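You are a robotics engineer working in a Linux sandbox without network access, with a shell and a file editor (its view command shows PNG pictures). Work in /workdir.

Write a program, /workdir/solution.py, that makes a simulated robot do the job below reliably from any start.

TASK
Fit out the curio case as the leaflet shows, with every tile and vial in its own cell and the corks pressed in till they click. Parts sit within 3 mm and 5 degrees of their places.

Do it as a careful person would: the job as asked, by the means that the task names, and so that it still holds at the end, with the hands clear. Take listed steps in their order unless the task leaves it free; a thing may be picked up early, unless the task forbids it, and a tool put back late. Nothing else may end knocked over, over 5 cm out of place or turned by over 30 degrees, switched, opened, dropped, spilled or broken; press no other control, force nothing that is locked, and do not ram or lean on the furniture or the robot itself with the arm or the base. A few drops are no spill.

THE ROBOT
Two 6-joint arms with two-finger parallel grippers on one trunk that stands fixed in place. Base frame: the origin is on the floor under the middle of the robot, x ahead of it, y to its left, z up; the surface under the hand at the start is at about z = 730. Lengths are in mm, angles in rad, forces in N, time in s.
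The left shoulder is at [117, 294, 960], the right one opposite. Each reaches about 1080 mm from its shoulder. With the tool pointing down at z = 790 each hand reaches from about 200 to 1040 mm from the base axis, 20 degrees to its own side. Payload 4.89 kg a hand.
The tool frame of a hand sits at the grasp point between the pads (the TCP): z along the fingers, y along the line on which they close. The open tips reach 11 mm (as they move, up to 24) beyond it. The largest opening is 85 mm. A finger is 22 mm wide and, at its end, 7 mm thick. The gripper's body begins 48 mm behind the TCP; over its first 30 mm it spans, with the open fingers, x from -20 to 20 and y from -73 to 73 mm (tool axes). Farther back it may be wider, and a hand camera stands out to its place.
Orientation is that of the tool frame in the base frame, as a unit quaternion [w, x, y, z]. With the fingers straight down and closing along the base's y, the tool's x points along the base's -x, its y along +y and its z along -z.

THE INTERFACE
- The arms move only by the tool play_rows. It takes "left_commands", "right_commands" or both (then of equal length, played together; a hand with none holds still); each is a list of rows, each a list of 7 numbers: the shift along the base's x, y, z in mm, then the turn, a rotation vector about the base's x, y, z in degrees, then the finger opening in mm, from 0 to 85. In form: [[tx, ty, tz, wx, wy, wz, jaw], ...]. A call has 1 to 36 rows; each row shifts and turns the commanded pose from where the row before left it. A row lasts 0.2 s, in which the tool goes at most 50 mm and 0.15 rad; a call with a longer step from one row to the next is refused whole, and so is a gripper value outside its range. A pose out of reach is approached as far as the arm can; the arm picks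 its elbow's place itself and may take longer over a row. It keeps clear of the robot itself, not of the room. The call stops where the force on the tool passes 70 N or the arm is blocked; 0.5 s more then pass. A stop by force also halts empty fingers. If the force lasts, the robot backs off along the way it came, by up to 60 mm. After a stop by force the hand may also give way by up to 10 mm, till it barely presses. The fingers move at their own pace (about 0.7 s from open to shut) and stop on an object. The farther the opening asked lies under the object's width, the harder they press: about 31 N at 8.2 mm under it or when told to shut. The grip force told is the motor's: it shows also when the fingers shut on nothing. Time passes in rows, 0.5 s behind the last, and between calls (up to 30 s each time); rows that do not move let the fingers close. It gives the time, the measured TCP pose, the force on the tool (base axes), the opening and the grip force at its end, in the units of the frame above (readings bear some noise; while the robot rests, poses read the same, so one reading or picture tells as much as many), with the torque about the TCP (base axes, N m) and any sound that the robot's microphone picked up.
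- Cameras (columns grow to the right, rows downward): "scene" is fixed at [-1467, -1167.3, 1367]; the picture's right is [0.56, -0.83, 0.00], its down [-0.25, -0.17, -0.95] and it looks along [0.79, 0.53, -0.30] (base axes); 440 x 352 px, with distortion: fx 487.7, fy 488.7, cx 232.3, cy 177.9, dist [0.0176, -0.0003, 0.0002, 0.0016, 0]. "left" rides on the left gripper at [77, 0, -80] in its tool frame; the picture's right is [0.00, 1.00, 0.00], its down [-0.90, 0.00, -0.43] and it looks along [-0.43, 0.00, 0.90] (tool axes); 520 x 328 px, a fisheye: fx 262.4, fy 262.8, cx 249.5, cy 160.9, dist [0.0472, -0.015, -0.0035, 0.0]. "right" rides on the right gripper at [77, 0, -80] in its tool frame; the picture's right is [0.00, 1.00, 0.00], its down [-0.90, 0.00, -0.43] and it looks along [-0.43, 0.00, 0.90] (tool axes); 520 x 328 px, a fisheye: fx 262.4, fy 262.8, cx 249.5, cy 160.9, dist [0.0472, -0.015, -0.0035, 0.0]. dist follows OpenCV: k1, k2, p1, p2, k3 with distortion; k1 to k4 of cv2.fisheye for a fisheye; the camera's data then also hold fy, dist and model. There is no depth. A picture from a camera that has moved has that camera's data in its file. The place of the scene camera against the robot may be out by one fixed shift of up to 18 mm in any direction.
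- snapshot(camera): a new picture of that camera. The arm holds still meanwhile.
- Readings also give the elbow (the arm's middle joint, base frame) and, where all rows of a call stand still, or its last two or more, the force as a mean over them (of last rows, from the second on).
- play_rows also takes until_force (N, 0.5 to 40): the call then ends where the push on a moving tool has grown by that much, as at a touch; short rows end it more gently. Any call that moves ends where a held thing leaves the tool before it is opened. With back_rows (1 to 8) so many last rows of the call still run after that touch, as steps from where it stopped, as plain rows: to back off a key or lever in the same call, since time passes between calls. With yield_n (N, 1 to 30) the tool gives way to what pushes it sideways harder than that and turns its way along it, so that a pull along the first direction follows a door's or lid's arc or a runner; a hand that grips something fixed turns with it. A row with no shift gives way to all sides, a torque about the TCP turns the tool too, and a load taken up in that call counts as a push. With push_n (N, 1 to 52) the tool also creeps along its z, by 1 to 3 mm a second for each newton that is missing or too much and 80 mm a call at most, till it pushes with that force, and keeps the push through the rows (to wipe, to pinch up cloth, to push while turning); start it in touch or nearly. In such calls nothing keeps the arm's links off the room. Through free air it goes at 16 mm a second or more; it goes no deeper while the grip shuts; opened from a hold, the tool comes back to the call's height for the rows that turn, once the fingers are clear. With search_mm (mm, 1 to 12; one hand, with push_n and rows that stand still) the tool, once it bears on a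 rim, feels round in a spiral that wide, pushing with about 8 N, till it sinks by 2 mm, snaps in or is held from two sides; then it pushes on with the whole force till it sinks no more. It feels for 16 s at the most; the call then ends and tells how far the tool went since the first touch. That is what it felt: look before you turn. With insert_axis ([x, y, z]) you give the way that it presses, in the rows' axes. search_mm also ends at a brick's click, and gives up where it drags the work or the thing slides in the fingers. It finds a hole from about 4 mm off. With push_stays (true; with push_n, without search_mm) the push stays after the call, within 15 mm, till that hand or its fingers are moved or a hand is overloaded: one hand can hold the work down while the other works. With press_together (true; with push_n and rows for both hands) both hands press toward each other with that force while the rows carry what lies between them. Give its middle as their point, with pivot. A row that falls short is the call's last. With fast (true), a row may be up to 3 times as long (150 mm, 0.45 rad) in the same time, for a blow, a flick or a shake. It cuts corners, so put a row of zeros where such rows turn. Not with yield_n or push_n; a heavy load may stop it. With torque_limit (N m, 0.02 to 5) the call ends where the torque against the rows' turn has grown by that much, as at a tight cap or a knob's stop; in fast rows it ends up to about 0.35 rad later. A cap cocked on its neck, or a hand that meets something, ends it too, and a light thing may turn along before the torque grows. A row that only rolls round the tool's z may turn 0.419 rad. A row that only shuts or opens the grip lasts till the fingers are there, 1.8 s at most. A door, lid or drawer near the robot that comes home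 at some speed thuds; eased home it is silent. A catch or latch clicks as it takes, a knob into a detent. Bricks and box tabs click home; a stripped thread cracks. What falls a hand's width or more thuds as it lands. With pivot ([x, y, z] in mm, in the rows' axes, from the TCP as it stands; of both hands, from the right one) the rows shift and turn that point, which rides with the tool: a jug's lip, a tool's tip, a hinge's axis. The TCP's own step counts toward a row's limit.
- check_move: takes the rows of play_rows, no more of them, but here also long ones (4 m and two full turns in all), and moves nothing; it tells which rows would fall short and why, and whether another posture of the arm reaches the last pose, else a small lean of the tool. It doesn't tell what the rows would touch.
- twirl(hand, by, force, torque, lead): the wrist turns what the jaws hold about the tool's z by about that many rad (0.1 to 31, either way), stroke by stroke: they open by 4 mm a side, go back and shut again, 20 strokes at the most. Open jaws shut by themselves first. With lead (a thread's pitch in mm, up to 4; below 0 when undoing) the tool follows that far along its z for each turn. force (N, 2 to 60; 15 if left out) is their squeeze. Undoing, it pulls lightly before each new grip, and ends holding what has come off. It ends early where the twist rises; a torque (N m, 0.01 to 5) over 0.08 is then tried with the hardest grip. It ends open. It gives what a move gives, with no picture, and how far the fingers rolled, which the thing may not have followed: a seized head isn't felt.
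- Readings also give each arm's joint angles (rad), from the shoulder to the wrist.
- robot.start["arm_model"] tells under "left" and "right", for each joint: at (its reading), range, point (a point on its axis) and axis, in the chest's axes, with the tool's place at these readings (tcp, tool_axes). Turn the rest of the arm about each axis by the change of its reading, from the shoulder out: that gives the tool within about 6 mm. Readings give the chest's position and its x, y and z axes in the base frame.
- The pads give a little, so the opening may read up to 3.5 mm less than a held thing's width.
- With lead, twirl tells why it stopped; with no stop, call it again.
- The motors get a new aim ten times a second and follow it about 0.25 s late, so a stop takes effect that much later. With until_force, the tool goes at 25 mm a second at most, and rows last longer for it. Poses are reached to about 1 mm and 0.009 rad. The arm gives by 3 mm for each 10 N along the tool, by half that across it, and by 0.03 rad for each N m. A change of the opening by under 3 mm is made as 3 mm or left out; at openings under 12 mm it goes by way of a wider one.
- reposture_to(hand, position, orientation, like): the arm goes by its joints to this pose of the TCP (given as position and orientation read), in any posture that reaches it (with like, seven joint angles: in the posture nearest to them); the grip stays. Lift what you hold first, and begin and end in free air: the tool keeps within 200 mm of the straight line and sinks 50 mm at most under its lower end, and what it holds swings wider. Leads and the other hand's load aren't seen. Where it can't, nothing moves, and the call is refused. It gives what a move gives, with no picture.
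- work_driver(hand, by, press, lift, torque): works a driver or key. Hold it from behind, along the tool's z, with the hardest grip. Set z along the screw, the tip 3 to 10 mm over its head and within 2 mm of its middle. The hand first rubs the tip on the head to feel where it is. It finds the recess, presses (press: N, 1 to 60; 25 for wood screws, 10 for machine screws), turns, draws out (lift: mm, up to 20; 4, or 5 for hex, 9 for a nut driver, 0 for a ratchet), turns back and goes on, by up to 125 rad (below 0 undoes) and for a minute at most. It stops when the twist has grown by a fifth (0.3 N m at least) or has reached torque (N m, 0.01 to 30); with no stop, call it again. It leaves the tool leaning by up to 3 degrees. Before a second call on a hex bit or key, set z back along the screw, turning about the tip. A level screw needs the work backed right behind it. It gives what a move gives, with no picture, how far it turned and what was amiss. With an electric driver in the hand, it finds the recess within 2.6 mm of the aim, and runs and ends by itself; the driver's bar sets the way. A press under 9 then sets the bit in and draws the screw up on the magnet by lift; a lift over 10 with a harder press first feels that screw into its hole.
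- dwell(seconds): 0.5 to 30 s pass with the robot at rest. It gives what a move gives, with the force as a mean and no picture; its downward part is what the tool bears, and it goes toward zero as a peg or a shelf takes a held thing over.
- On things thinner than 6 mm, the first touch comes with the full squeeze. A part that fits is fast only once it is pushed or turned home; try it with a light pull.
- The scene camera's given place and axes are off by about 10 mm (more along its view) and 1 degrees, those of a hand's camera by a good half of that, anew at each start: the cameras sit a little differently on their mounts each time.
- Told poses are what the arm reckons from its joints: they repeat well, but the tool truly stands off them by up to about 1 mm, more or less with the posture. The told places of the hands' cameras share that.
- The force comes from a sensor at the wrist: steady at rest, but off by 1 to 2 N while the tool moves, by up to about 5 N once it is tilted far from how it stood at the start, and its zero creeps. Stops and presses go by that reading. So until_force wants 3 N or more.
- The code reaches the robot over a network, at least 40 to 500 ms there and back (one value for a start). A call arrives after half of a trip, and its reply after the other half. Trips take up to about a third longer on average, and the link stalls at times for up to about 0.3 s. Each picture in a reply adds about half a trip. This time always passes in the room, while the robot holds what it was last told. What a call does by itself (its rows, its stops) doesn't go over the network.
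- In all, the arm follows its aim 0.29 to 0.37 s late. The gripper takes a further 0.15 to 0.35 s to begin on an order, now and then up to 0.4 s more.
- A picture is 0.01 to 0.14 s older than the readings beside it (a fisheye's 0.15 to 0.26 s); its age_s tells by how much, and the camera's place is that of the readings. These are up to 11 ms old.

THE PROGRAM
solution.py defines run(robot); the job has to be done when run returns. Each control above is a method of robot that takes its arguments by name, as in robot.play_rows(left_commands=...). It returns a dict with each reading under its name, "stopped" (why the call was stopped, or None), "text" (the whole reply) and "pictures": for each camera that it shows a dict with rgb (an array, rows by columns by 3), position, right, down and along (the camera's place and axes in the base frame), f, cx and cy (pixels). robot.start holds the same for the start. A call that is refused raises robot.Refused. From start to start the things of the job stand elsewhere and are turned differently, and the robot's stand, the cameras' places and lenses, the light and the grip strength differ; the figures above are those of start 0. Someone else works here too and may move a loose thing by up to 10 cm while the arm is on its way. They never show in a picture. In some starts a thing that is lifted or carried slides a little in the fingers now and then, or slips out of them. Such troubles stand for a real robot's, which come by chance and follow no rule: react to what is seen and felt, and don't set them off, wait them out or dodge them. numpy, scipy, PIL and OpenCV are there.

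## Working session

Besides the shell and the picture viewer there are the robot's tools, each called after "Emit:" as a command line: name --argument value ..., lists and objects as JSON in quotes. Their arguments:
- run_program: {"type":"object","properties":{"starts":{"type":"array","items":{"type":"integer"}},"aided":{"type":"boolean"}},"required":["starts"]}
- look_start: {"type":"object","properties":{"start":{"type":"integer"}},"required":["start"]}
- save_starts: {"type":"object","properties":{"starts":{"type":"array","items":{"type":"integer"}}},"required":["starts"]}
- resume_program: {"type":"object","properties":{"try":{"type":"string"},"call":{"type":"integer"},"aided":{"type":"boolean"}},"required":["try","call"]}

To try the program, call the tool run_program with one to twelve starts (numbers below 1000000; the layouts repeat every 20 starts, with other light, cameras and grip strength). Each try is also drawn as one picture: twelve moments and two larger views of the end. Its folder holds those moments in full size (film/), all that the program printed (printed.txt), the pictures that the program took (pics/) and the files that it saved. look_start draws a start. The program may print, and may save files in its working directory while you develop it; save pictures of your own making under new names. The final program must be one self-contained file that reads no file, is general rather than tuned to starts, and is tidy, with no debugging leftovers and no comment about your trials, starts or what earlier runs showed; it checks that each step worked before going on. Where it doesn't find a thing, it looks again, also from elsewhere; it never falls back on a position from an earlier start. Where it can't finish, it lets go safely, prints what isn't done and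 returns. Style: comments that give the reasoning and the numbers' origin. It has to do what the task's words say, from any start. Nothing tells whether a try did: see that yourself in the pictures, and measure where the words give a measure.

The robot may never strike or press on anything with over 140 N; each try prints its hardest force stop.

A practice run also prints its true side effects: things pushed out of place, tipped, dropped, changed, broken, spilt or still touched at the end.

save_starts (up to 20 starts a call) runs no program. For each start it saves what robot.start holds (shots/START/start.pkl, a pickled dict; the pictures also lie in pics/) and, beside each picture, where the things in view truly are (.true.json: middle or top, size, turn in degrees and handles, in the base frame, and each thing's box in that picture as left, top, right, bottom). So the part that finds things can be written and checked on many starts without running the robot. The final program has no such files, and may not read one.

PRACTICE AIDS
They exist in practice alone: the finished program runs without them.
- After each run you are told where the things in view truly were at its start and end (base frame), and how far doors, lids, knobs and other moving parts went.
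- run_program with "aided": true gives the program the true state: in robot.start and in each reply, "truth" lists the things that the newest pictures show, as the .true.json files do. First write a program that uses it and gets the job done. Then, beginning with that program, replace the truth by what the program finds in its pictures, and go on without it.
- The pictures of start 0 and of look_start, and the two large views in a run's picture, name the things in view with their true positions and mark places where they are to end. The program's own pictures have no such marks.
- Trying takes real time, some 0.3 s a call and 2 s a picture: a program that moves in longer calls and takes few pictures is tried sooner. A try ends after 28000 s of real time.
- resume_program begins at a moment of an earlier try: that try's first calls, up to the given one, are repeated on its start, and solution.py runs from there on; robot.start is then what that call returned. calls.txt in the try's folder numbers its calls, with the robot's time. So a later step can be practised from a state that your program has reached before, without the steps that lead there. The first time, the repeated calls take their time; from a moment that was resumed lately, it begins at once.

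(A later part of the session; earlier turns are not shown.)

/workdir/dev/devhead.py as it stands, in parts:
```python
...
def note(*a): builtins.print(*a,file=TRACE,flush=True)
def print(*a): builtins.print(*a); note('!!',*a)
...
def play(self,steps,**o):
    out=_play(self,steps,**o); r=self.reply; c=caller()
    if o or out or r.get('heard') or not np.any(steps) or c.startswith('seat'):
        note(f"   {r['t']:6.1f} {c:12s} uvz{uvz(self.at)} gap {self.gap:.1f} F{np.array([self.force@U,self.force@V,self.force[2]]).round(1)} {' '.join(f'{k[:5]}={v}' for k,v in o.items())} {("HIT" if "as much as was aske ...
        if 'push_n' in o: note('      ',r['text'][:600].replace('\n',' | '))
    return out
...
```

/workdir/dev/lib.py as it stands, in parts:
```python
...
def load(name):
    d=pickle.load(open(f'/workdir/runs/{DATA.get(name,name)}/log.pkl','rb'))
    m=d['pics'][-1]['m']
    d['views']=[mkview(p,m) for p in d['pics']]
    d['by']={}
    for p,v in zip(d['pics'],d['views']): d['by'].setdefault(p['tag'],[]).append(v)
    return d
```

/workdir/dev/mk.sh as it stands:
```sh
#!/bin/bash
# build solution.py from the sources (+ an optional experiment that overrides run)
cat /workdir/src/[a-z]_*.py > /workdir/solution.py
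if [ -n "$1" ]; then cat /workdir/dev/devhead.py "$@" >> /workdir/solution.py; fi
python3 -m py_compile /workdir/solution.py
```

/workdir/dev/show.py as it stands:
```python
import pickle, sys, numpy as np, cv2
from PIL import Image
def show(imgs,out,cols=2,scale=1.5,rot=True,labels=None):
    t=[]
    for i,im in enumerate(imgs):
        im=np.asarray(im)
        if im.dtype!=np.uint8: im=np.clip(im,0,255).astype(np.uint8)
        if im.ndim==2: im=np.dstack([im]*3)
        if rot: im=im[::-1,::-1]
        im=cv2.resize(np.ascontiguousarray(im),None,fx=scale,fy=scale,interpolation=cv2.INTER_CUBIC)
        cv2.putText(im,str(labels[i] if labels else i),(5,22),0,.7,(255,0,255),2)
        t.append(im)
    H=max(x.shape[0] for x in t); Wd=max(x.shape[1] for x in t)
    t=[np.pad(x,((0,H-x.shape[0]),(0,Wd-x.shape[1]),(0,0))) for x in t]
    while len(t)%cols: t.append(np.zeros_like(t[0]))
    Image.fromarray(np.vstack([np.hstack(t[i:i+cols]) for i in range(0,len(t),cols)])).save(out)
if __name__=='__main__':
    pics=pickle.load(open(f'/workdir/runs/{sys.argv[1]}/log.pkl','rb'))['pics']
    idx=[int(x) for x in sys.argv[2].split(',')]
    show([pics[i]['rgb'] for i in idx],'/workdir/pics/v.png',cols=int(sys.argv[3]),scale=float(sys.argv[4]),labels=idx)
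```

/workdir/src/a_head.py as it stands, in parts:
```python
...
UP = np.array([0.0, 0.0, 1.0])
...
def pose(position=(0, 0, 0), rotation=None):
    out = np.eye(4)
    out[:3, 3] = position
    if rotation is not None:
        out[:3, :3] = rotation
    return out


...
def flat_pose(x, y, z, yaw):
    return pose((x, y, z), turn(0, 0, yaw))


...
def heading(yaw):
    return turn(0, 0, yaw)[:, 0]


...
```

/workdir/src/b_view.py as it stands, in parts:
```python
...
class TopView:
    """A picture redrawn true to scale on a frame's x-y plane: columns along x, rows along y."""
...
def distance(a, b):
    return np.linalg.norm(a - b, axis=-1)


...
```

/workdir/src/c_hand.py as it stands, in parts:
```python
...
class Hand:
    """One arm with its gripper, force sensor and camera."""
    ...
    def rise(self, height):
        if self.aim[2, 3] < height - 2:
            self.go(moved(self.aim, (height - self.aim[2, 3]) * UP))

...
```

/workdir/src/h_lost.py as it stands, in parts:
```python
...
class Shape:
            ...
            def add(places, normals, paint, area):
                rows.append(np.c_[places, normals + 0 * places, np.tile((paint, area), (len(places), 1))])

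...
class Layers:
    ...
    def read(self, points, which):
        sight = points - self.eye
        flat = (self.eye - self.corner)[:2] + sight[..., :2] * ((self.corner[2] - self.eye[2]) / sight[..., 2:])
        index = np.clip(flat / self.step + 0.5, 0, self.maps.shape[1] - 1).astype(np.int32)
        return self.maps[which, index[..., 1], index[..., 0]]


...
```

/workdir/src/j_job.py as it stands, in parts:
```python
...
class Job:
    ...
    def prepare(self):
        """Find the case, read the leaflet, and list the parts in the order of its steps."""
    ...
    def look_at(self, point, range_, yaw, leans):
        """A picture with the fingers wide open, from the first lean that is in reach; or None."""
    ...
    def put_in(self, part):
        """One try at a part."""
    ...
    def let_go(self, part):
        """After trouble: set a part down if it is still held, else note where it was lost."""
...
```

```bash
cd /workdir/dev; python3 - <<'E'
import pickle
from show import show
L=lambda r:pickle.load(open(f'/workdir/runs/{r}/log.pkl','rb'))['pics']
ims=[];lab=[]
for r,idx in (('021_start2',(50,61)),('021_start3',(59,62)),('021_start5',(60,71)),('021_start7',(20,21,22,23,24,25))):
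    p=L(r)
    for i in idx: ims.append(p[i]['rgb']); lab.append(f'{r[-1]}:{i}')
show(ims,'/workdir/pics/v.png',cols=3,scale=1.0,labels=lab)
E
```

```text
(no output)
```

View /workdir/pics/v.png

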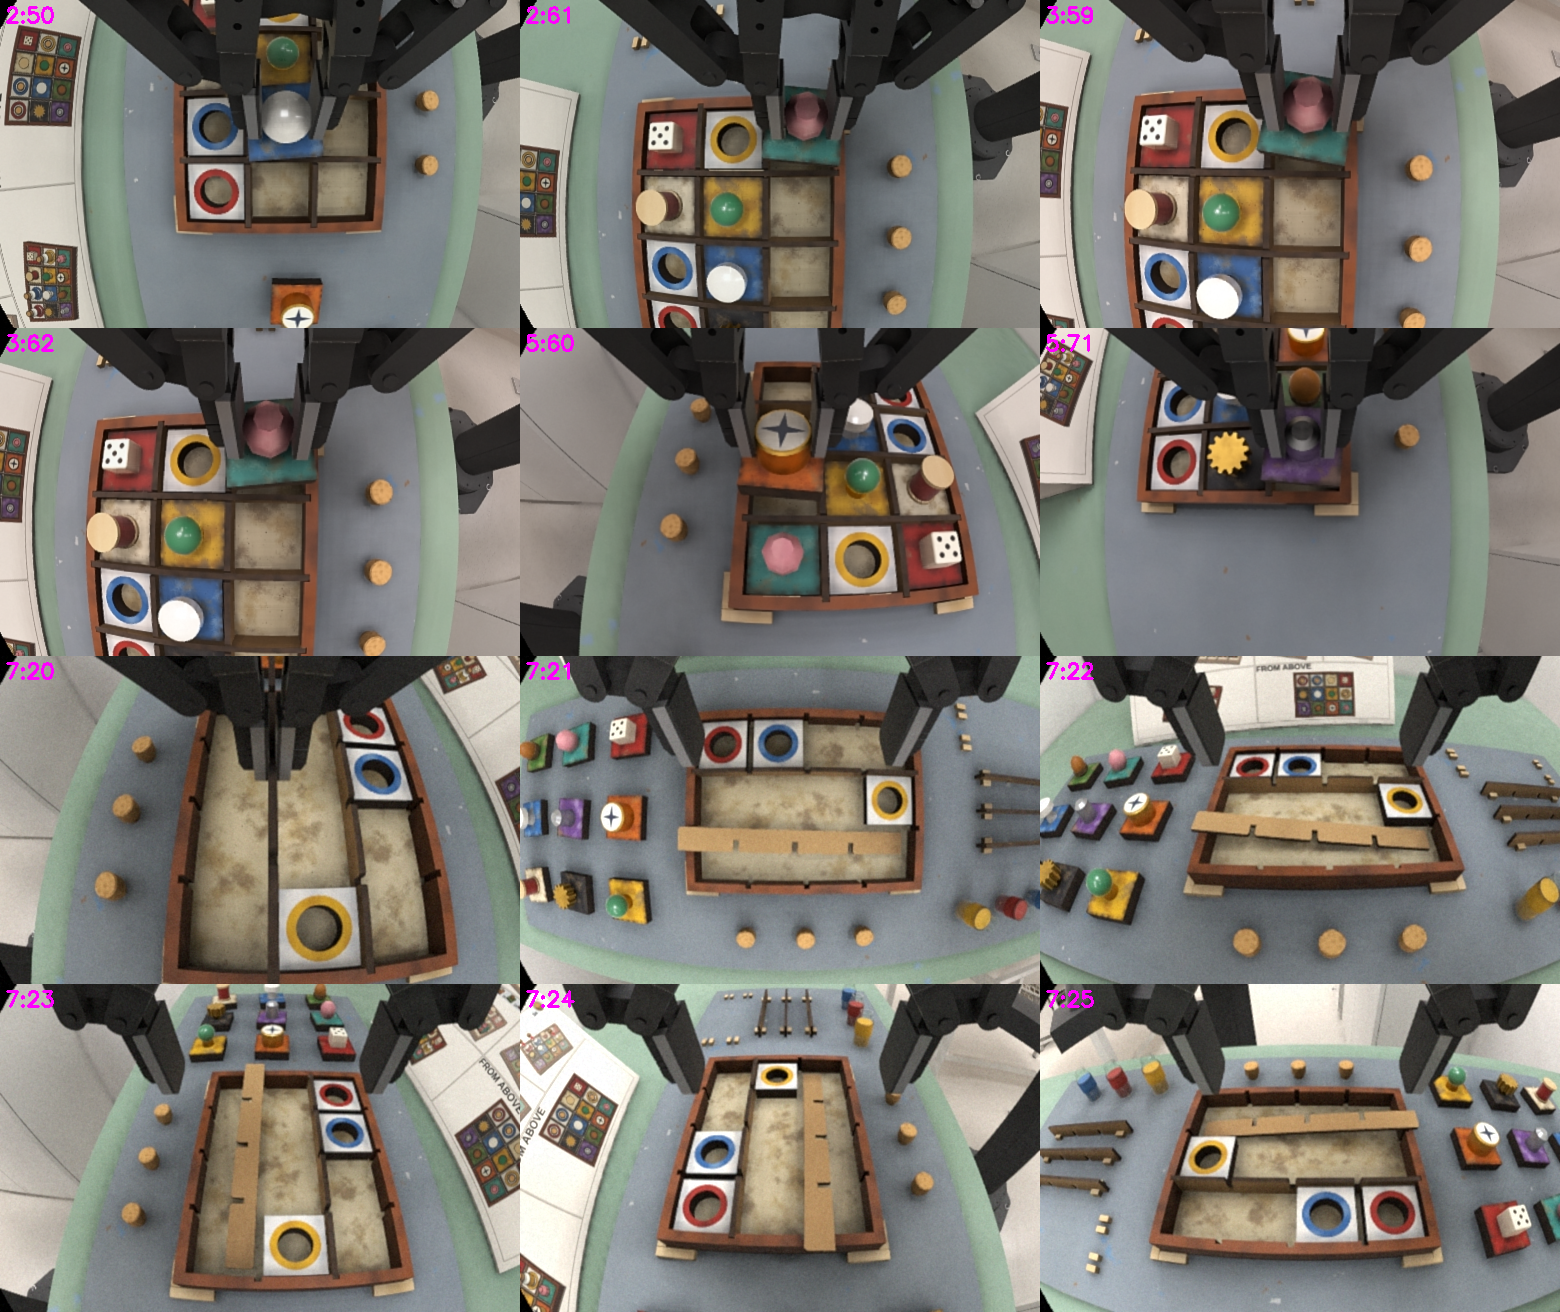

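```bash
cd /workdir; cat > dev/x5.py <<'E'
# data collection: put some parts in, then drop the next ones on the way and photograph them
class Dropped(Exception): pass
ARM={'rows':None}
_play2=Hand.play
def play2(self,steps,**o):
    job=JOB[0]
    if ARM['rows'] is not None and job.grip is not None and not o:
        if ARM['rows']<len(steps):
            n=ARM['rows']; ARM['rows']=None; steps=list(steps)
            rows=[[*map(float,s),0.0] for s in steps[:n]]
            if ARM['tilt']:
                ax=self.tool[:3,1]*ARM['tilt']/6; rows+=[[0,0,3,*map(float,ax),0.0]]*6
            for i in range(0,len(rows),30): self.read(self.robot.play_rows(right_commands=rows[i:i+30]))
            self.jaw=self.gap+12
            self.read(self.robot.play_rows(right_commands=[[*map(float,s*(1,1,0,0,0,0)),self.jaw] for s in (steps[n:]+[np.zeros(6)]*8)[:8]]))
            self.aim=self.tool.copy(); raise Dropped()
        ARM['rows']-=len(steps)
    return _play2(self,steps,**o)
Hand.play=play2
def work(self):
    rng=np.random.default_rng(int(self.hands[0].at[0]*10+self.hands[1].at[1]*100)%100000+SEED)
    self.prepare(); first,count=PLANS[rng.integers(len(PLANS))]
    for i,part in enumerate(list(self.to_do)):
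        if i>=first+count: break
        if i<first:
            for _ in range(4):
                try: self.put_in(part); break
                except Trouble as t: print(part.name,t); self.let_go(part)
        else:
            d=distance(part.frame[:3,3],(self.bench.case@part.seat)[:3,3])
            ARM.update(rows=int(8+rng.uniform(0.15,1.05)*d/10),tilt=rng.choice([0,0,28,-35]) if not isinstance(part,Divider) else 0)
            try:
                self.put_in(part); note('not dropped')
            except (Dropped,Trouble) as t:
                ARM['rows']=None
                spot=np.r_[(self.hand.tool@self.held)[:2,3],self.bench.ground]; self.grip=None; part.frame=pose(spot); part.fallen=True
                self.hand.rise(self.clear_z); self.hand.play([np.zeros(6)]*10)
                fallen_views(self,spot); part.frame=None
            ARM['rows']=None
        self.to_do.pop(0)
def fallen_views(self,spot):
    for yaw,leans in ((0,(-25,-10,5)),(0,(15,25)),(90,(10,-5)),(180,(10,-5)),(-90,(10,-5))):
        yaw+=self.bench.facing; self.look_at(spot+10*UP+15*heading(yaw),210,yaw,leans)
Job.work=work
SEED=0
PLANS=[(0,5),(2,3),(5,6),(9,6),(14,6),(14,6),(17,3)]
E
dev/mk.sh dev/x5.py && echo ok
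```

```text
ok
```

Emit:
run_program --starts '[1,2,3,4,6,7,8,9]' --aided true

```text
start 1: the program ran to its end; ended at 500 s after 200 calls; force stops 0; side effects: none; picture: runs/022_start1/film.png
truly, at the start (base frame, mm): short divider middle [554.0, -521.0, 751.0], turned -135.0 degrees; short divider middle [580.0, -547.0, 751.0], turned -135.0 degrees; short divider middle [606.0, -573.0, 751.0], turned -135.0 degrees; long divider middle [632.0, -599.0, 751.0], turned -135.0 degrees; long divider middle [659.0, -626.0, 751.0], turned -135.0 degrees; cream reel tile middle [940.0, -56.0, 762.0], turned -128.0 degrees; red die tile middle [948.0, -290.0, 758.0], turned -133.0 degrees; black cog tile middle [884.0, -113.0, 758.0], turned -138.0 degrees; blue knob tile middle [1001.0, -116.0, 762.0], turned -130.0 degrees; yellow marble tile middle [827.0, -169.0, 762.0], turned -135.0 degrees; purple thimble tile middle [944.0, -173.0, 760.0], turned -140.0 degrees; green acorn tile middle [1061.0, -176.0, 764.0], turned -132.0 degrees; orange compass tile middle [888.0, -229.0, 757.0], turned -137.0 degrees; teal bead tile middle [1004.0, -233.0, 761.0], turned -129.0 degrees; red pigment vial middle [523.0, -452.0, 767.0], turned -135.0 degrees; blue pigment vial middle [481.0, -495.0, 767.0], turned -135.0 degrees
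truly, at the end (base frame, mm): short divider middle [603.0, -497.0, 747.0], turned -152.0 degrees; short divider middle [660.0, -480.0, 761.0], turned -171.0 degrees; short divider middle [682.0, -477.0, 759.0], turned 164.0 degrees; long divider middle [788.0, -385.0, 755.0], turned -135.0 degrees; long divider middle [753.0, -350.0, 755.0], turned -135.0 degrees; cream reel tile middle [940.0, -56.0, 762.0], turned -128.0 degrees; red die tile middle [948.0, -290.0, 758.0], turned -133.0 degrees; black cog tile middle [884.0, -113.0, 758.0], turned -138.0 degrees; blue knob tile middle [1001.0, -116.0, 762.0], turned -130.0 degrees; yellow marble tile middle [827.0, -169.0, 762.0], turned -135.0 degrees; purple thimble tile middle [944.0, -173.0, 760.0], turned -140.0 degrees; green acorn tile middle [1061.0, -176.0, 764.0], turned -132.0 degrees; orange compass tile middle [887.0, -229.0, 757.0], turned -137.0 degrees; teal bead tile middle [1004.0, -233.0, 761.0], turned -129.0 degrees; red pigment vial middle [523.0, -452.0, 767.0], turned -135.0 degrees; blue pigment vial middle [481.0, -495.0, 767.0], turned -135.0 degrees
The case is fitted out.

start 2: the program ran to its end; ended at 970 s after 388 calls; force stops 0; side effects: none; picture: runs/022_start2/film.png
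truly, at the start (base frame, mm): short divider middle [554.0, -521.0, 751.0], turned -135.0 degrees; short divider middle [580.0, -547.0, 751.0], turned -135.0 degrees; short divider middle [606.0, -573.0, 751.0], turned -135.0 degrees; long divider middle [632.0, -599.0, 751.0], turned -135.0 degrees; long divider middle [659.0, -626.0, 751.0], turned -135.0 degrees; cream reel tile middle [940.0, -56.0, 762.0], turned -128.0 degrees; red die tile middle [948.0, -290.0, 758.0], turned -133.0 degrees; black cog tile middle [884.0, -113.0, 758.0], turned -138.0 degrees; blue knob tile middle [1001.0, -116.0, 762.0], turned -130.0 degrees; yellow marble tile middle [827.0, -169.0, 762.0], turned -135.0 degrees; purple thimble tile middle [944.0, -173.0, 760.0], turned -140.0 degrees; green acorn tile middle [1061.0, -176.0, 764.0], turned -132.0 degrees; orange compass tile middle [888.0, -229.0, 757.0], turned -137.0 degrees; teal bead tile middle [1004.0, -233.0, 761.0], turned -129.0 degrees; red pigment vial middle [523.0, -452.0, 767.0], turned -135.0 degrees; blue pigment vial middle [481.0, -495.0, 767.0], turned -135.0 degrees
truly, at the end (base frame, mm): short divider middle [736.0, -402.0, 755.0], turned 135.0 degrees; short divider middle [771.0, -367.0, 755.0], turned 135.0 degrees; short divider middle [806.0, -331.0, 755.0], turned 135.0 degrees; long divider middle [788.0, -384.0, 755.0], turned -135.0 degrees; long divider middle [753.0, -349.0, 755.0], turned -135.0 degrees; cream reel tile middle [866.0, -348.0, 786.0], turned -133.0 degrees; red die tile middle [780.0, -436.0, 782.0], turned -137.0 degrees; black cog tile middle [856.0, -179.0, 758.0], turned -137.0 degrees; blue knob tile middle [880.0, -290.0, 762.0], turned -135.0 degrees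; yellow marble tile middle [716.0, -217.0, 757.0], turned -132.0 degrees; purple thimble tile middle [944.0, -173.0, 760.0], turned -140.0 degrees; green acorn tile middle [1061.0, -176.0, 764.0], turned -132.0 degrees; orange compass tile middle [888.0, -229.0, 757.0], turned -137.0 degrees; teal bead tile middle [835.0, -239.0, 759.0], turned -123.0 degrees; red pigment vial middle [523.0, -452.0, 767.0], turned -135.0 degrees; blue pigment vial middle [481.0, -495.0, 767.0], turned -135.0 degrees
The case is fitted out.

start 3: the program ran to its end; ended at 1229 s after 558 calls; force stops 0; side effects: none; picture: runs/022_start3/film.png
truly, at the start (base frame, mm): short divider middle [554.0, -521.0, 751.0], turned -135.0 degrees; short divider middle [580.0, -547.0, 751.0], turned -135.0 degrees; short divider middle [606.0, -573.0, 751.0], turned -135.0 degrees; long divider middle [632.0, -599.0, 751.0], turned -135.0 degrees; long divider middle [659.0, -626.0, 751.0], turned -135.0 degrees; cream reel tile middle [940.0, -56.0, 762.0], turned -128.0 degrees; red die tile middle [948.0, -290.0, 758.0], turned -133.0 degrees; black cog tile middle [884.0, -113.0, 758.0], turned -138.0 degrees; blue knob tile middle [1001.0, -116.0, 762.0], turned -130.0 degrees; yellow marble tile middle [827.0, -169.0, 762.0], turned -135.0 degrees; purple thimble tile middle [944.0, -173.0, 760.0], turned -140.0 degrees; green acorn tile middle [1061.0, -176.0, 764.0], turned -132.0 degrees; orange compass tile middle [888.0, -229.0, 757.0], turned -137.0 degrees; teal bead tile middle [1004.0, -233.0, 761.0], turned -129.0 degrees; red pigment vial middle [523.0, -452.0, 767.0], turned -135.0 degrees; blue pigment vial middle [481.0, -495.0, 767.0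], turned -135.0 degrees
truly, at the end (base frame, mm): short divider middle [771.0, -367.0, 755.0], turned 135.0 degrees; short divider middle [806.0, -332.0, 755.0], turned 135.0 degrees; short divider middle [736.0, -402.0, 755.0], turned 135.0 degrees; long divider middle [789.0, -384.0, 755.0], turned -135.0 degrees; long divider middle [754.0, -349.0, 755.0], turned -135.0 degrees; cream reel tile middle [788.0, -421.0, 766.0], turned -135.0 degrees; red die tile middle [754.0, -456.0, 762.0], turned -135.0 degrees; black cog tile middle [824.0, -314.0, 762.0], turned -135.0 degrees; blue knob tile middle [789.0, -350.0, 766.0], turned -135.0 degrees; yellow marble tile middle [754.0, -385.0, 766.0], turned -135.0 degrees; purple thimble tile middle [789.0, -279.0, 764.0], turned -135.0 degrees; green acorn tile middle [754.0, -314.0, 768.0], turned -135.0 degrees; orange compass tile middle [719.0, -349.0, 761.0], turned -135.0 degrees; teal bead tile middle [682.0, -384.0, 765.0], turned -135.0 degrees; red pigment vial middle [610.0, -355.0, 753.0], turned 110.0 degrees; blue pigment vial middle [743.0, -526.0, 767.0], turned -143.0 degrees
The case is fitted out.

start 4: the program ran to its end; ended at 1358 s after 615 calls; force stops 0; side effects: cur cork on the floor; picture: runs/022_start4/film.png
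truly, at the start (base frame, mm): short divider middle [554.0, -521.0, 751.0], turned -135.0 degrees; short divider middle [580.0, -547.0, 751.0], turned -135.0 degrees; short divider middle [606.0, -573.0, 751.0], turned -135.0 degrees; long divider middle [632.0, -599.0, 751.0], turned -135.0 degrees; long divider middle [659.0, -626.0, 751.0], turned -135.0 degrees; cream reel tile middle [940.0, -56.0, 762.0], turned -128.0 degrees; red die tile middle [948.0, -290.0, 758.0], turned -133.0 degrees; black cog tile middle [884.0, -113.0, 758.0], turned -138.0 degrees; blue knob tile middle [1001.0, -116.0, 762.0], turned -130.0 degrees; yellow marble tile middle [827.0, -169.0, 762.0], turned -135.0 degrees; purple thimble tile middle [944.0, -173.0, 760.0], turned -140.0 degrees; green acorn tile middle [1061.0, -176.0, 764.0], turned -132.0 degrees; orange compass tile middle [888.0, -229.0, 757.0], turned -137.0 degrees; teal bead tile middle [1004.0, -233.0, 761.0], turned -129.0 degrees; red pigment vial middle [523.0, -452.0, 767.0], turned -135.0 degrees; blue pigment vial middle [481.0, -495.0, 767.0], turned -135.0 degrees
truly, at the end (base frame, mm): short divider middle [736.0, -402.0, 755.0], turned 135.0 degrees; short divider middle [771.0, -367.0, 755.0], turned 135.0 degrees; short divider middle [806.0, -331.0, 755.0], turned 135.0 degrees; long divider middle [789.0, -384.0, 755.0], turned -135.0 degrees; long divider middle [754.0, -349.0, 755.0], turned -135.0 degrees; cream reel tile middle [788.0, -421.0, 766.0], turned -135.0 degrees; red die tile middle [754.0, -455.0, 762.0], turned -135.0 degrees; black cog tile middle [824.0, -314.0, 762.0], turned -135.0 degrees; blue knob tile middle [789.0, -349.0, 766.0], turned -135.0 degrees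; yellow marble tile middle [753.0, -385.0, 766.0], turned -135.0 degrees; purple thimble tile middle [789.0, -279.0, 764.0], turned -136.0 degrees; green acorn tile middle [754.0, -314.0, 768.0], turned -135.0 degrees; orange compass tile middle [718.0, -349.0, 761.0], turned -135.0 degrees; teal bead tile middle [684.0, -385.0, 765.0], turned -135.0 degrees; red pigment vial middle [707.0, -233.0, 753.0], turned -100.0 degrees; blue pigment vial middle [733.0, -512.0, 767.0], turned -146.0 degrees
the tile for row 3, column 4 it did not go into its cell
The case is fitted out.

start 6: the program ran to its end; ended at 1178 s after 551 calls; force stops 0; side effects: none; picture: runs/022_start6/film.png
truly, at the start (base frame, mm): short divider middle [554.0, -521.0, 751.0], turned -135.0 degrees; short divider middle [580.0, -547.0, 751.0], turned -135.0 degrees; short divider middle [606.0, -573.0, 751.0], turned -135.0 degrees; long divider middle [632.0, -599.0, 751.0], turned -135.0 degrees; long divider middle [659.0, -626.0, 751.0], turned -135.0 degrees; cream reel tile middle [940.0, -56.0, 762.0], turned -128.0 degrees; red die tile middle [948.0, -290.0, 758.0], turned -133.0 degrees; black cog tile middle [884.0, -113.0, 758.0], turned -138.0 degrees; blue knob tile middle [1001.0, -116.0, 762.0], turned -130.0 degrees; yellow marble tile middle [827.0, -169.0, 762.0], turned -135.0 degrees; purple thimble tile middle [944.0, -173.0, 760.0], turned -140.0 degrees; green acorn tile middle [1061.0, -176.0, 764.0], turned -132.0 degrees; orange compass tile middle [888.0, -229.0, 757.0], turned -137.0 degrees; teal bead tile middle [1004.0, -233.0, 761.0], turned -129.0 degrees; red pigment vial middle [523.0, -452.0, 767.0], turned -135.0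 degrees; blue pigment vial middle [481.0, -495.0, 767.0], turned -135.0 degrees
truly, at the end (base frame, mm): short divider middle [736.0, -402.0, 755.0], turned 135.0 degrees; short divider middle [771.0, -367.0, 755.0], turned 135.0 degrees; short divider middle [606.0, -573.0, 751.0], turned -135.0 degrees; long divider middle [789.0, -384.0, 755.0], turned -135.0 degrees; long divider middle [665.0, -539.0, 763.0], turned -136.0 degrees; cream reel tile middle [826.0, -228.0, 765.0], turned -126.0 degrees; red die tile middle [753.0, -456.0, 770.0], turned -135.0 degrees; black cog tile middle [866.0, -255.0, 770.0], turned -90.0 degrees; blue knob tile middle [835.0, -131.0, 759.0], turned 28.0 degrees; yellow marble tile middle [785.0, -303.0, 761.0], turned 73.0 degrees; purple thimble tile middle [944.0, -173.0, 760.0], turned -140.0 degrees; green acorn tile middle [1061.0, -176.0, 764.0], turned -132.0 degrees; orange compass tile middle [889.0, -229.0, 757.0], turned -137.0 degrees; teal bead tile middle [842.0, -307.0, 785.0], turned -106.0 degrees; red pigment vial middle [523.0, -452.0, 767.0], turned -135.0 degrees; blue pigment vial middle [481.0, -495.0, 767.0], turned -135.0 degrees
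a long divider the arm stopped in row 16 (right hand): the held thing left the tool; the commanded pose is now the measured one
a long divider it stands nowhere on the mat
a long divider it stands nowhere on the mat
a long divider it stands nowhere on the mat
a short divider the fingers met something
a short divider the fingers met something
a short divider the fingers met something
a short divider the fingers met something
The case is fitted out.

start 7: the program ran to its end; ended at 1202 s after 501 calls; force stops 0; side effects: none; picture: runs/022_start7/film.png
truly, at the start (base frame, mm): short divider middle [554.0, -521.0, 751.0], turned -135.0 degrees; short divider middle [580.0, -547.0, 751.0], turned -135.0 degrees; short divider middle [606.0, -573.0, 751.0], turned -135.0 degrees; long divider middle [632.0, -599.0, 751.0], turned -135.0 degrees; long divider middle [659.0, -626.0, 751.0], turned -135.0 degrees; cream reel tile middle [940.0, -56.0, 762.0], turned -128.0 degrees; red die tile middle [948.0, -290.0, 758.0], turned -133.0 degrees; black cog tile middle [884.0, -113.0, 758.0], turned -138.0 degrees; blue knob tile middle [1001.0, -116.0, 762.0], turned -130.0 degrees; yellow marble tile middle [827.0, -169.0, 762.0], turned -135.0 degrees; purple thimble tile middle [944.0, -173.0, 760.0], turned -140.0 degrees; green acorn tile middle [1061.0, -176.0, 764.0], turned -132.0 degrees; orange compass tile middle [888.0, -229.0, 757.0], turned -137.0 degrees; teal bead tile middle [1004.0, -233.0, 761.0], turned -129.0 degrees; red pigment vial middle [523.0, -452.0, 767.0], turned -135.0 degrees; blue pigment vial middle [481.0, -495.0, 767.0], turned -135.0 degrees
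truly, at the end (base frame, mm): short divider middle [735.0, -402.0, 755.0], turned 135.0 degrees; short divider middle [770.0, -367.0, 755.0], turned 135.0 degrees; short divider middle [806.0, -332.0, 755.0], turned 135.0 degrees; long divider middle [752.0, -349.0, 755.0], turned -135.0 degrees; long divider middle [788.0, -385.0, 755.0], turned -135.0 degrees; cream reel tile middle [788.0, -421.0, 766.0], turned -135.0 degrees; red die tile middle [753.0, -456.0, 762.0], turned -135.0 degrees; black cog tile middle [834.0, -246.0, 768.0], turned -133.0 degrees; blue knob tile middle [788.0, -350.0, 766.0], turned -135.0 degrees; yellow marble tile middle [754.0, -385.0, 766.0], turned -135.0 degrees; purple thimble tile middle [879.0, -196.0, 760.0], turned -139.0 degrees; green acorn tile middle [913.0, -243.0, 764.0], turned -131.0 degrees; orange compass tile middle [731.0, -223.0, 757.0], turned -160.0 degrees; teal bead tile middle [916.0, -98.0, 761.0], turned -130.0 degrees; red pigment vial middle [523.0, -452.0, 767.0], turned -135.0 degrees; blue pigment vial middle [481.0, -495.0, 767.0], turned -135.0 degrees
a long divider the arm stopped in row 5 (right hand): the held thing left the tool; the commanded pose is now the measured one
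The case is fitted out.

start 8: the program ran to its end; ended at 1360 s after 601 calls; force stops 0; side effects: none; picture: runs/022_start8/film.png
truly, at the start (base frame, mm): short divider middle [554.0, -521.0, 751.0], turned -135.0 degrees; short divider middle [580.0, -547.0, 751.0], turned -135.0 degrees; short divider middle [606.0, -573.0, 751.0], turned -135.0 degrees; long divider middle [632.0, -599.0, 751.0], turned -135.0 degrees; long divider middle [659.0, -626.0, 751.0], turned -135.0 degrees; cream reel tile middle [940.0, -56.0, 762.0], turned -128.0 degrees; red die tile middle [948.0, -290.0, 758.0], turned -133.0 degrees; black cog tile middle [884.0, -113.0, 758.0], turned -138.0 degrees; blue knob tile middle [1001.0, -116.0, 762.0], turned -130.0 degrees; yellow marble tile middle [827.0, -169.0, 762.0], turned -135.0 degrees; purple thimble tile middle [944.0, -173.0, 760.0], turned -140.0 degrees; green acorn tile middle [1061.0, -176.0, 764.0], turned -132.0 degrees; orange compass tile middle [888.0, -229.0, 757.0], turned -137.0 degrees; teal bead tile middle [1004.0, -233.0, 761.0], turned -129.0 degrees; red pigment vial middle [523.0, -452.0, 767.0], turned -135.0 degrees; blue pigment vial middle [481.0, -495.0, 767.0], turned -135.0 degrees
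truly, at the end (base frame, mm): short divider middle [735.0, -403.0, 755.0], turned 135.0 degrees; short divider middle [770.0, -368.0, 755.0], turned 135.0 degrees; short divider middle [806.0, -332.0, 755.0], turned 135.0 degrees; long divider middle [788.0, -385.0, 755.0], turned -135.0 degrees; long divider middle [753.0, -350.0, 755.0], turned -135.0 degrees; cream reel tile middle [789.0, -420.0, 766.0], turned -135.0 degrees; red die tile middle [753.0, -457.0, 762.0], turned -135.0 degrees; black cog tile middle [823.0, -315.0, 762.0], turned -135.0 degrees; blue knob tile middle [789.0, -349.0, 766.0], turned -135.0 degrees; yellow marble tile middle [752.0, -385.0, 766.0], turned -135.0 degrees; purple thimble tile middle [789.0, -279.0, 764.0], turned -135.0 degrees; green acorn tile middle [754.0, -314.0, 768.0], turned -135.0 degrees; orange compass tile middle [718.0, -350.0, 761.0], turned -135.0 degrees; teal bead tile middle [682.0, -386.0, 765.0], turned -136.0 degrees; red pigment vial middle [746.0, -247.0, 767.0], turned -127.0 degrees; blue pigment vial middle [781.0, -590.0, 742.0], turned 126.0 degrees
the tile for row 2, column 1 it did not go into its cell
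The case is fitted out.

start 9: the program ran to its end; ended at 1324 s after 571 calls; force stops 0; side effects: cur cork on the floor; picture: runs/022_start9/film.png
truly, at the start (base frame, mm): short divider middle [554.0, -521.0, 751.0], turned -135.0 degrees; short divider middle [580.0, -547.0, 751.0], turned -135.0 degrees; short divider middle [606.0, -573.0, 751.0], turned -135.0 degrees; long divider middle [632.0, -599.0, 751.0], turned -135.0 degrees; long divider middle [659.0, -626.0, 751.0], turned -135.0 degrees; cream reel tile middle [940.0, -56.0, 762.0], turned -128.0 degrees; red die tile middle [948.0, -290.0, 758.0], turned -133.0 degrees; black cog tile middle [884.0, -113.0, 758.0], turned -138.0 degrees; blue knob tile middle [1001.0, -116.0, 762.0], turned -130.0 degrees; yellow marble tile middle [827.0, -169.0, 762.0], turned -135.0 degrees; purple thimble tile middle [944.0, -173.0, 760.0], turned -140.0 degrees; green acorn tile middle [1061.0, -176.0, 764.0], turned -132.0 degrees; orange compass tile middle [888.0, -229.0, 757.0], turned -137.0 degrees; teal bead tile middle [1004.0, -233.0, 761.0], turned -129.0 degrees; red pigment vial middle [523.0, -452.0, 767.0], turned -135.0 degrees; blue pigment vial middle [481.0, -495.0, 767.0], turned -135.0 degrees
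truly, at the end (base frame, mm): short divider middle [736.0, -403.0, 755.0], turned 135.0 degrees; short divider middle [772.0, -367.0, 755.0], turned 135.0 degrees; short divider middle [807.0, -332.0, 755.0], turned 135.0 degrees; long divider middle [789.0, -385.0, 755.0], turned -135.0 degrees; long divider middle [754.0, -350.0, 755.0], turned -135.0 degrees; cream reel tile middle [788.0, -421.0, 766.0], turned -135.0 degrees; red die tile middle [754.0, -455.0, 762.0], turned -135.0 degrees; black cog tile middle [825.0, -315.0, 762.0], turned -135.0 degrees; blue knob tile middle [790.0, -350.0, 766.0], turned -135.0 degrees; yellow marble tile middle [754.0, -386.0, 766.0], turned -134.0 degrees; purple thimble tile middle [789.0, -279.0, 764.0], turned -136.0 degrees; green acorn tile middle [755.0, -314.0, 768.0], turned -135.0 degrees; orange compass tile middle [720.0, -350.0, 761.0], turned -135.0 degrees; teal bead tile middle [683.0, -385.0, 765.0], turned -135.0 degrees; red pigment vial middle [713.0, -201.0, 753.0], turned 88.0 degrees; blue pigment vial middle [830.0, -496.0, 753.0], turned -133.0 degrees
The case is fitted out.
```

```bash
cd /workdir/dev; cat > fl.py <<'E'
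from lib import *
def drops(run):
    d=load(run); out=[]; last=None
    for i,(p,v) in enumerate(zip(d['pics'],d['views'])):
        if p['tag'] in('fallen_views','find_fallen','views_round'):
            if last!=(p['idx'],i-1) or len(out[-1]['views'])>=5: out.append(dict(run=run,d=d,p=p,i=i,views=[]))
            out[-1]['views'].append(v); last=(p['idx'],i)
    return out
def crop(v,c,r=75,size=220,yaw=-45):
    t=TopView(v,flat_pose(*c,yaw-90),r,r,2*r/size); return t.rgb[::-1][:size,:size]
if __name__=='__main__':
    ims=[];lab=[]
    for s in (1,2,3,4,6,7,8,9):
        seen=set()
        for e in drops(f'022_start{s}'):
            p=e['p']
            if p['idx'] in seen: continue
            seen.add(p['idx']); ims.append(crop(e['views'][0],p['frame'][:3,3]+10*UP,100)); lab.append(f"{s}:{e['i']} {p['kind'][0]}{p['idx']}")
    show(ims,'/workdir/pics/v.png',cols=8,scale=1,rot=False,labels=lab)
E
OMP_NUM_THREADS=1 python3 fl.py
```

```text
(no output)
```

View /workdir/pics/v.png

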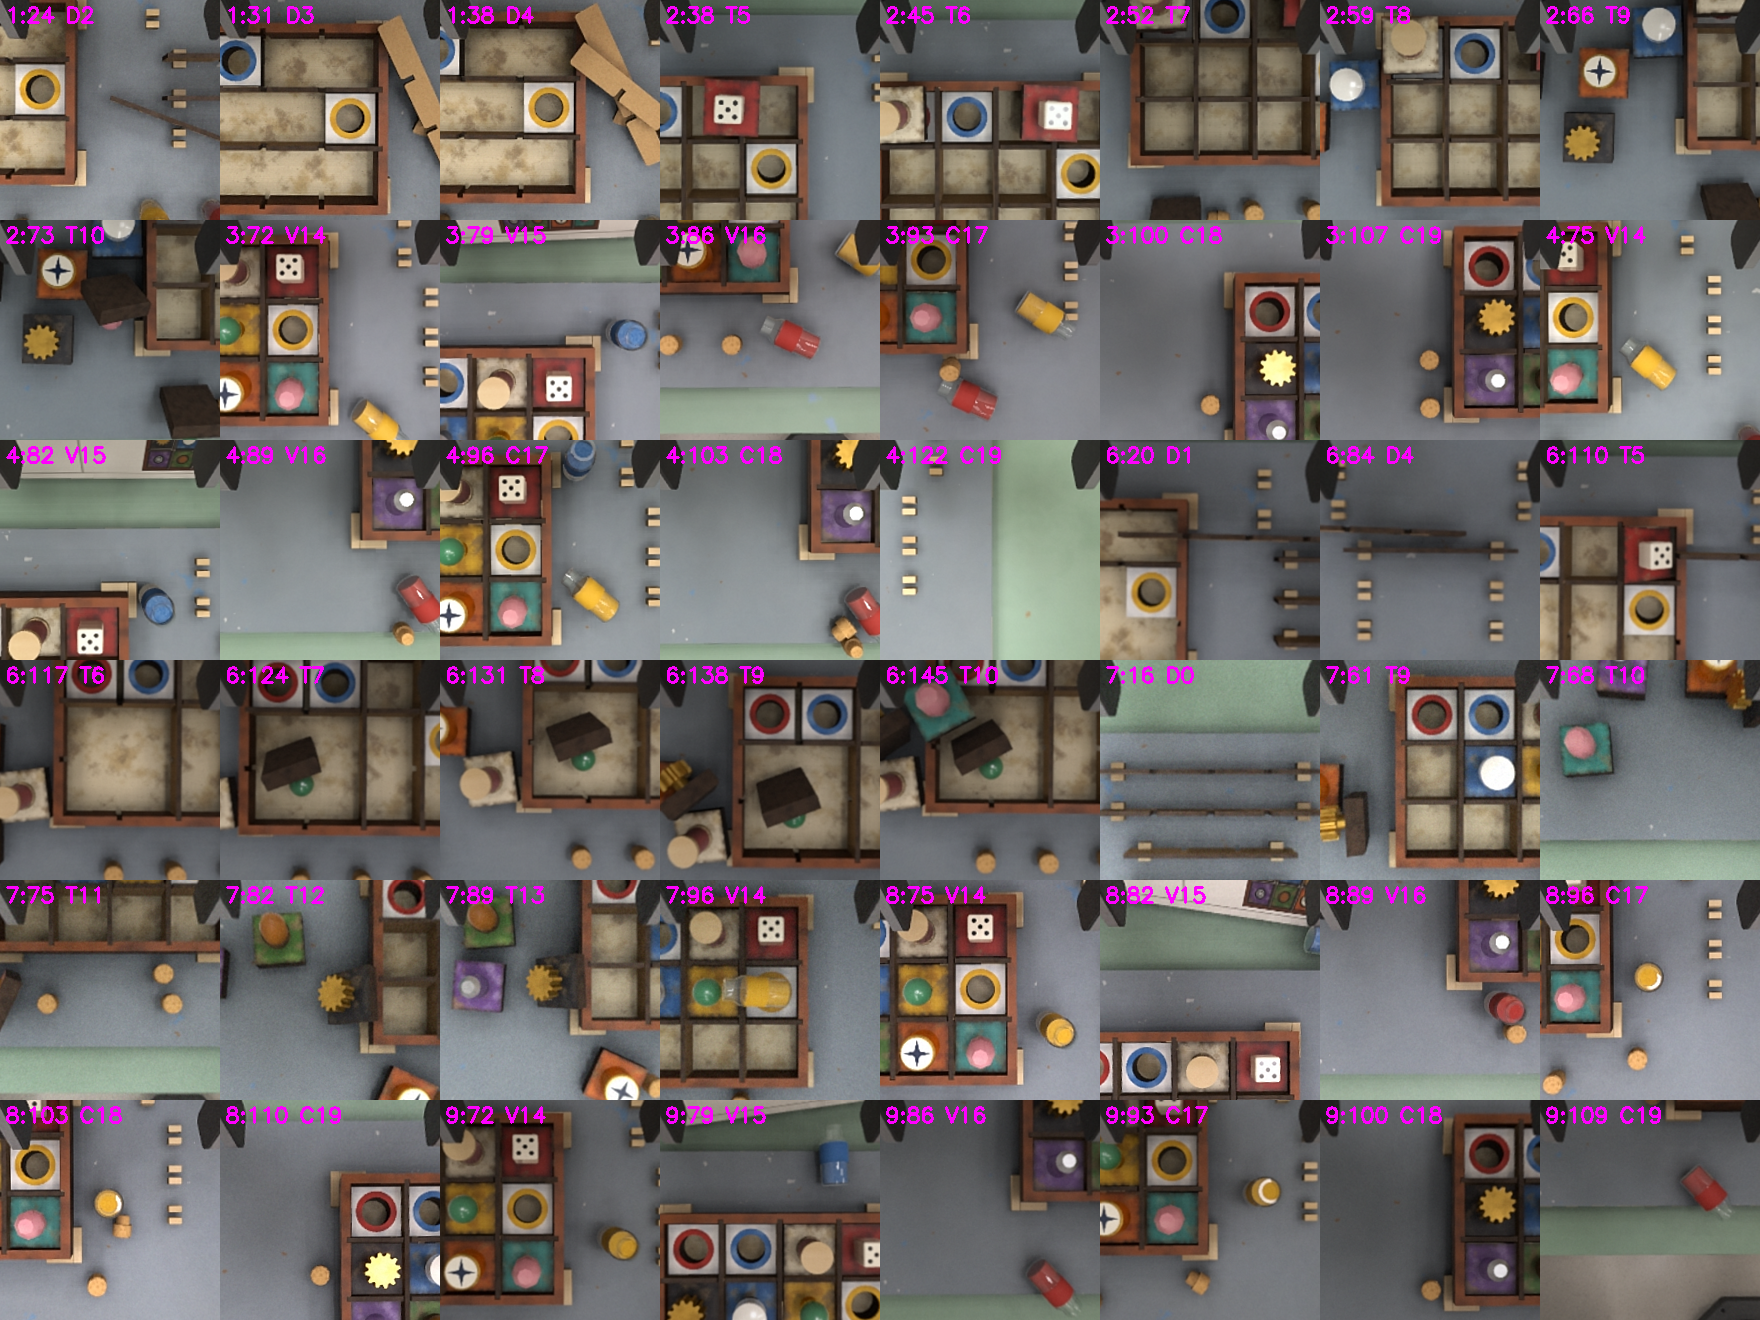

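```bash
cd /workdir/dev; cat > t11.py <<'E'
from fl import *
ims=[];lab=[]
for s,i,dx,dy,z,r in ((3,86,17,-6,12,40),(4,75,26,-30,12,40),(9,79,58,42,12,40),(9,93,-12,-66,9,20),(8,103,13,-15,9,20),(1,31,70,10,15,80)):
    e=[e for e in drops(f'022_start{s}') if e['i']==i][0]; c=e['p']['frame'][:3,3]+z*UP-dx*U+dy*V
    for v in e['views']: ims.append(crop(v,c,r,250)); lab.append(f'{s}:{i}')
    ims+= [np.zeros((250,250,3))]*(5-len(e['views'])); lab+=['']*(5-len(e['views']))
show(ims,'/workdir/pics/v.png',cols=5,scale=1,rot=False,labels=lab)
print([t for t in e['p']['truth'] if 'short' in t['name']][:2])
E
OMP_NUM_THREADS=1 python3 t11.py
```

```text
[{'name': 'short divider', 'centre': [603.0, -497.0, 747.0], 'size': [152.0, 4.0, 20.0], 'yaw': -152.0, 'tilt': 63, 'foot_top_z': [741.0, 754.0]}, {'name': 'short divider', 'centre': [580.0, -548.0, 751.0], 'size': [152.0, 4.0, 20.0], 'yaw': -135.0, 'tilt': 6, 'foot_top_z': [741.0, 761.0]}]
```

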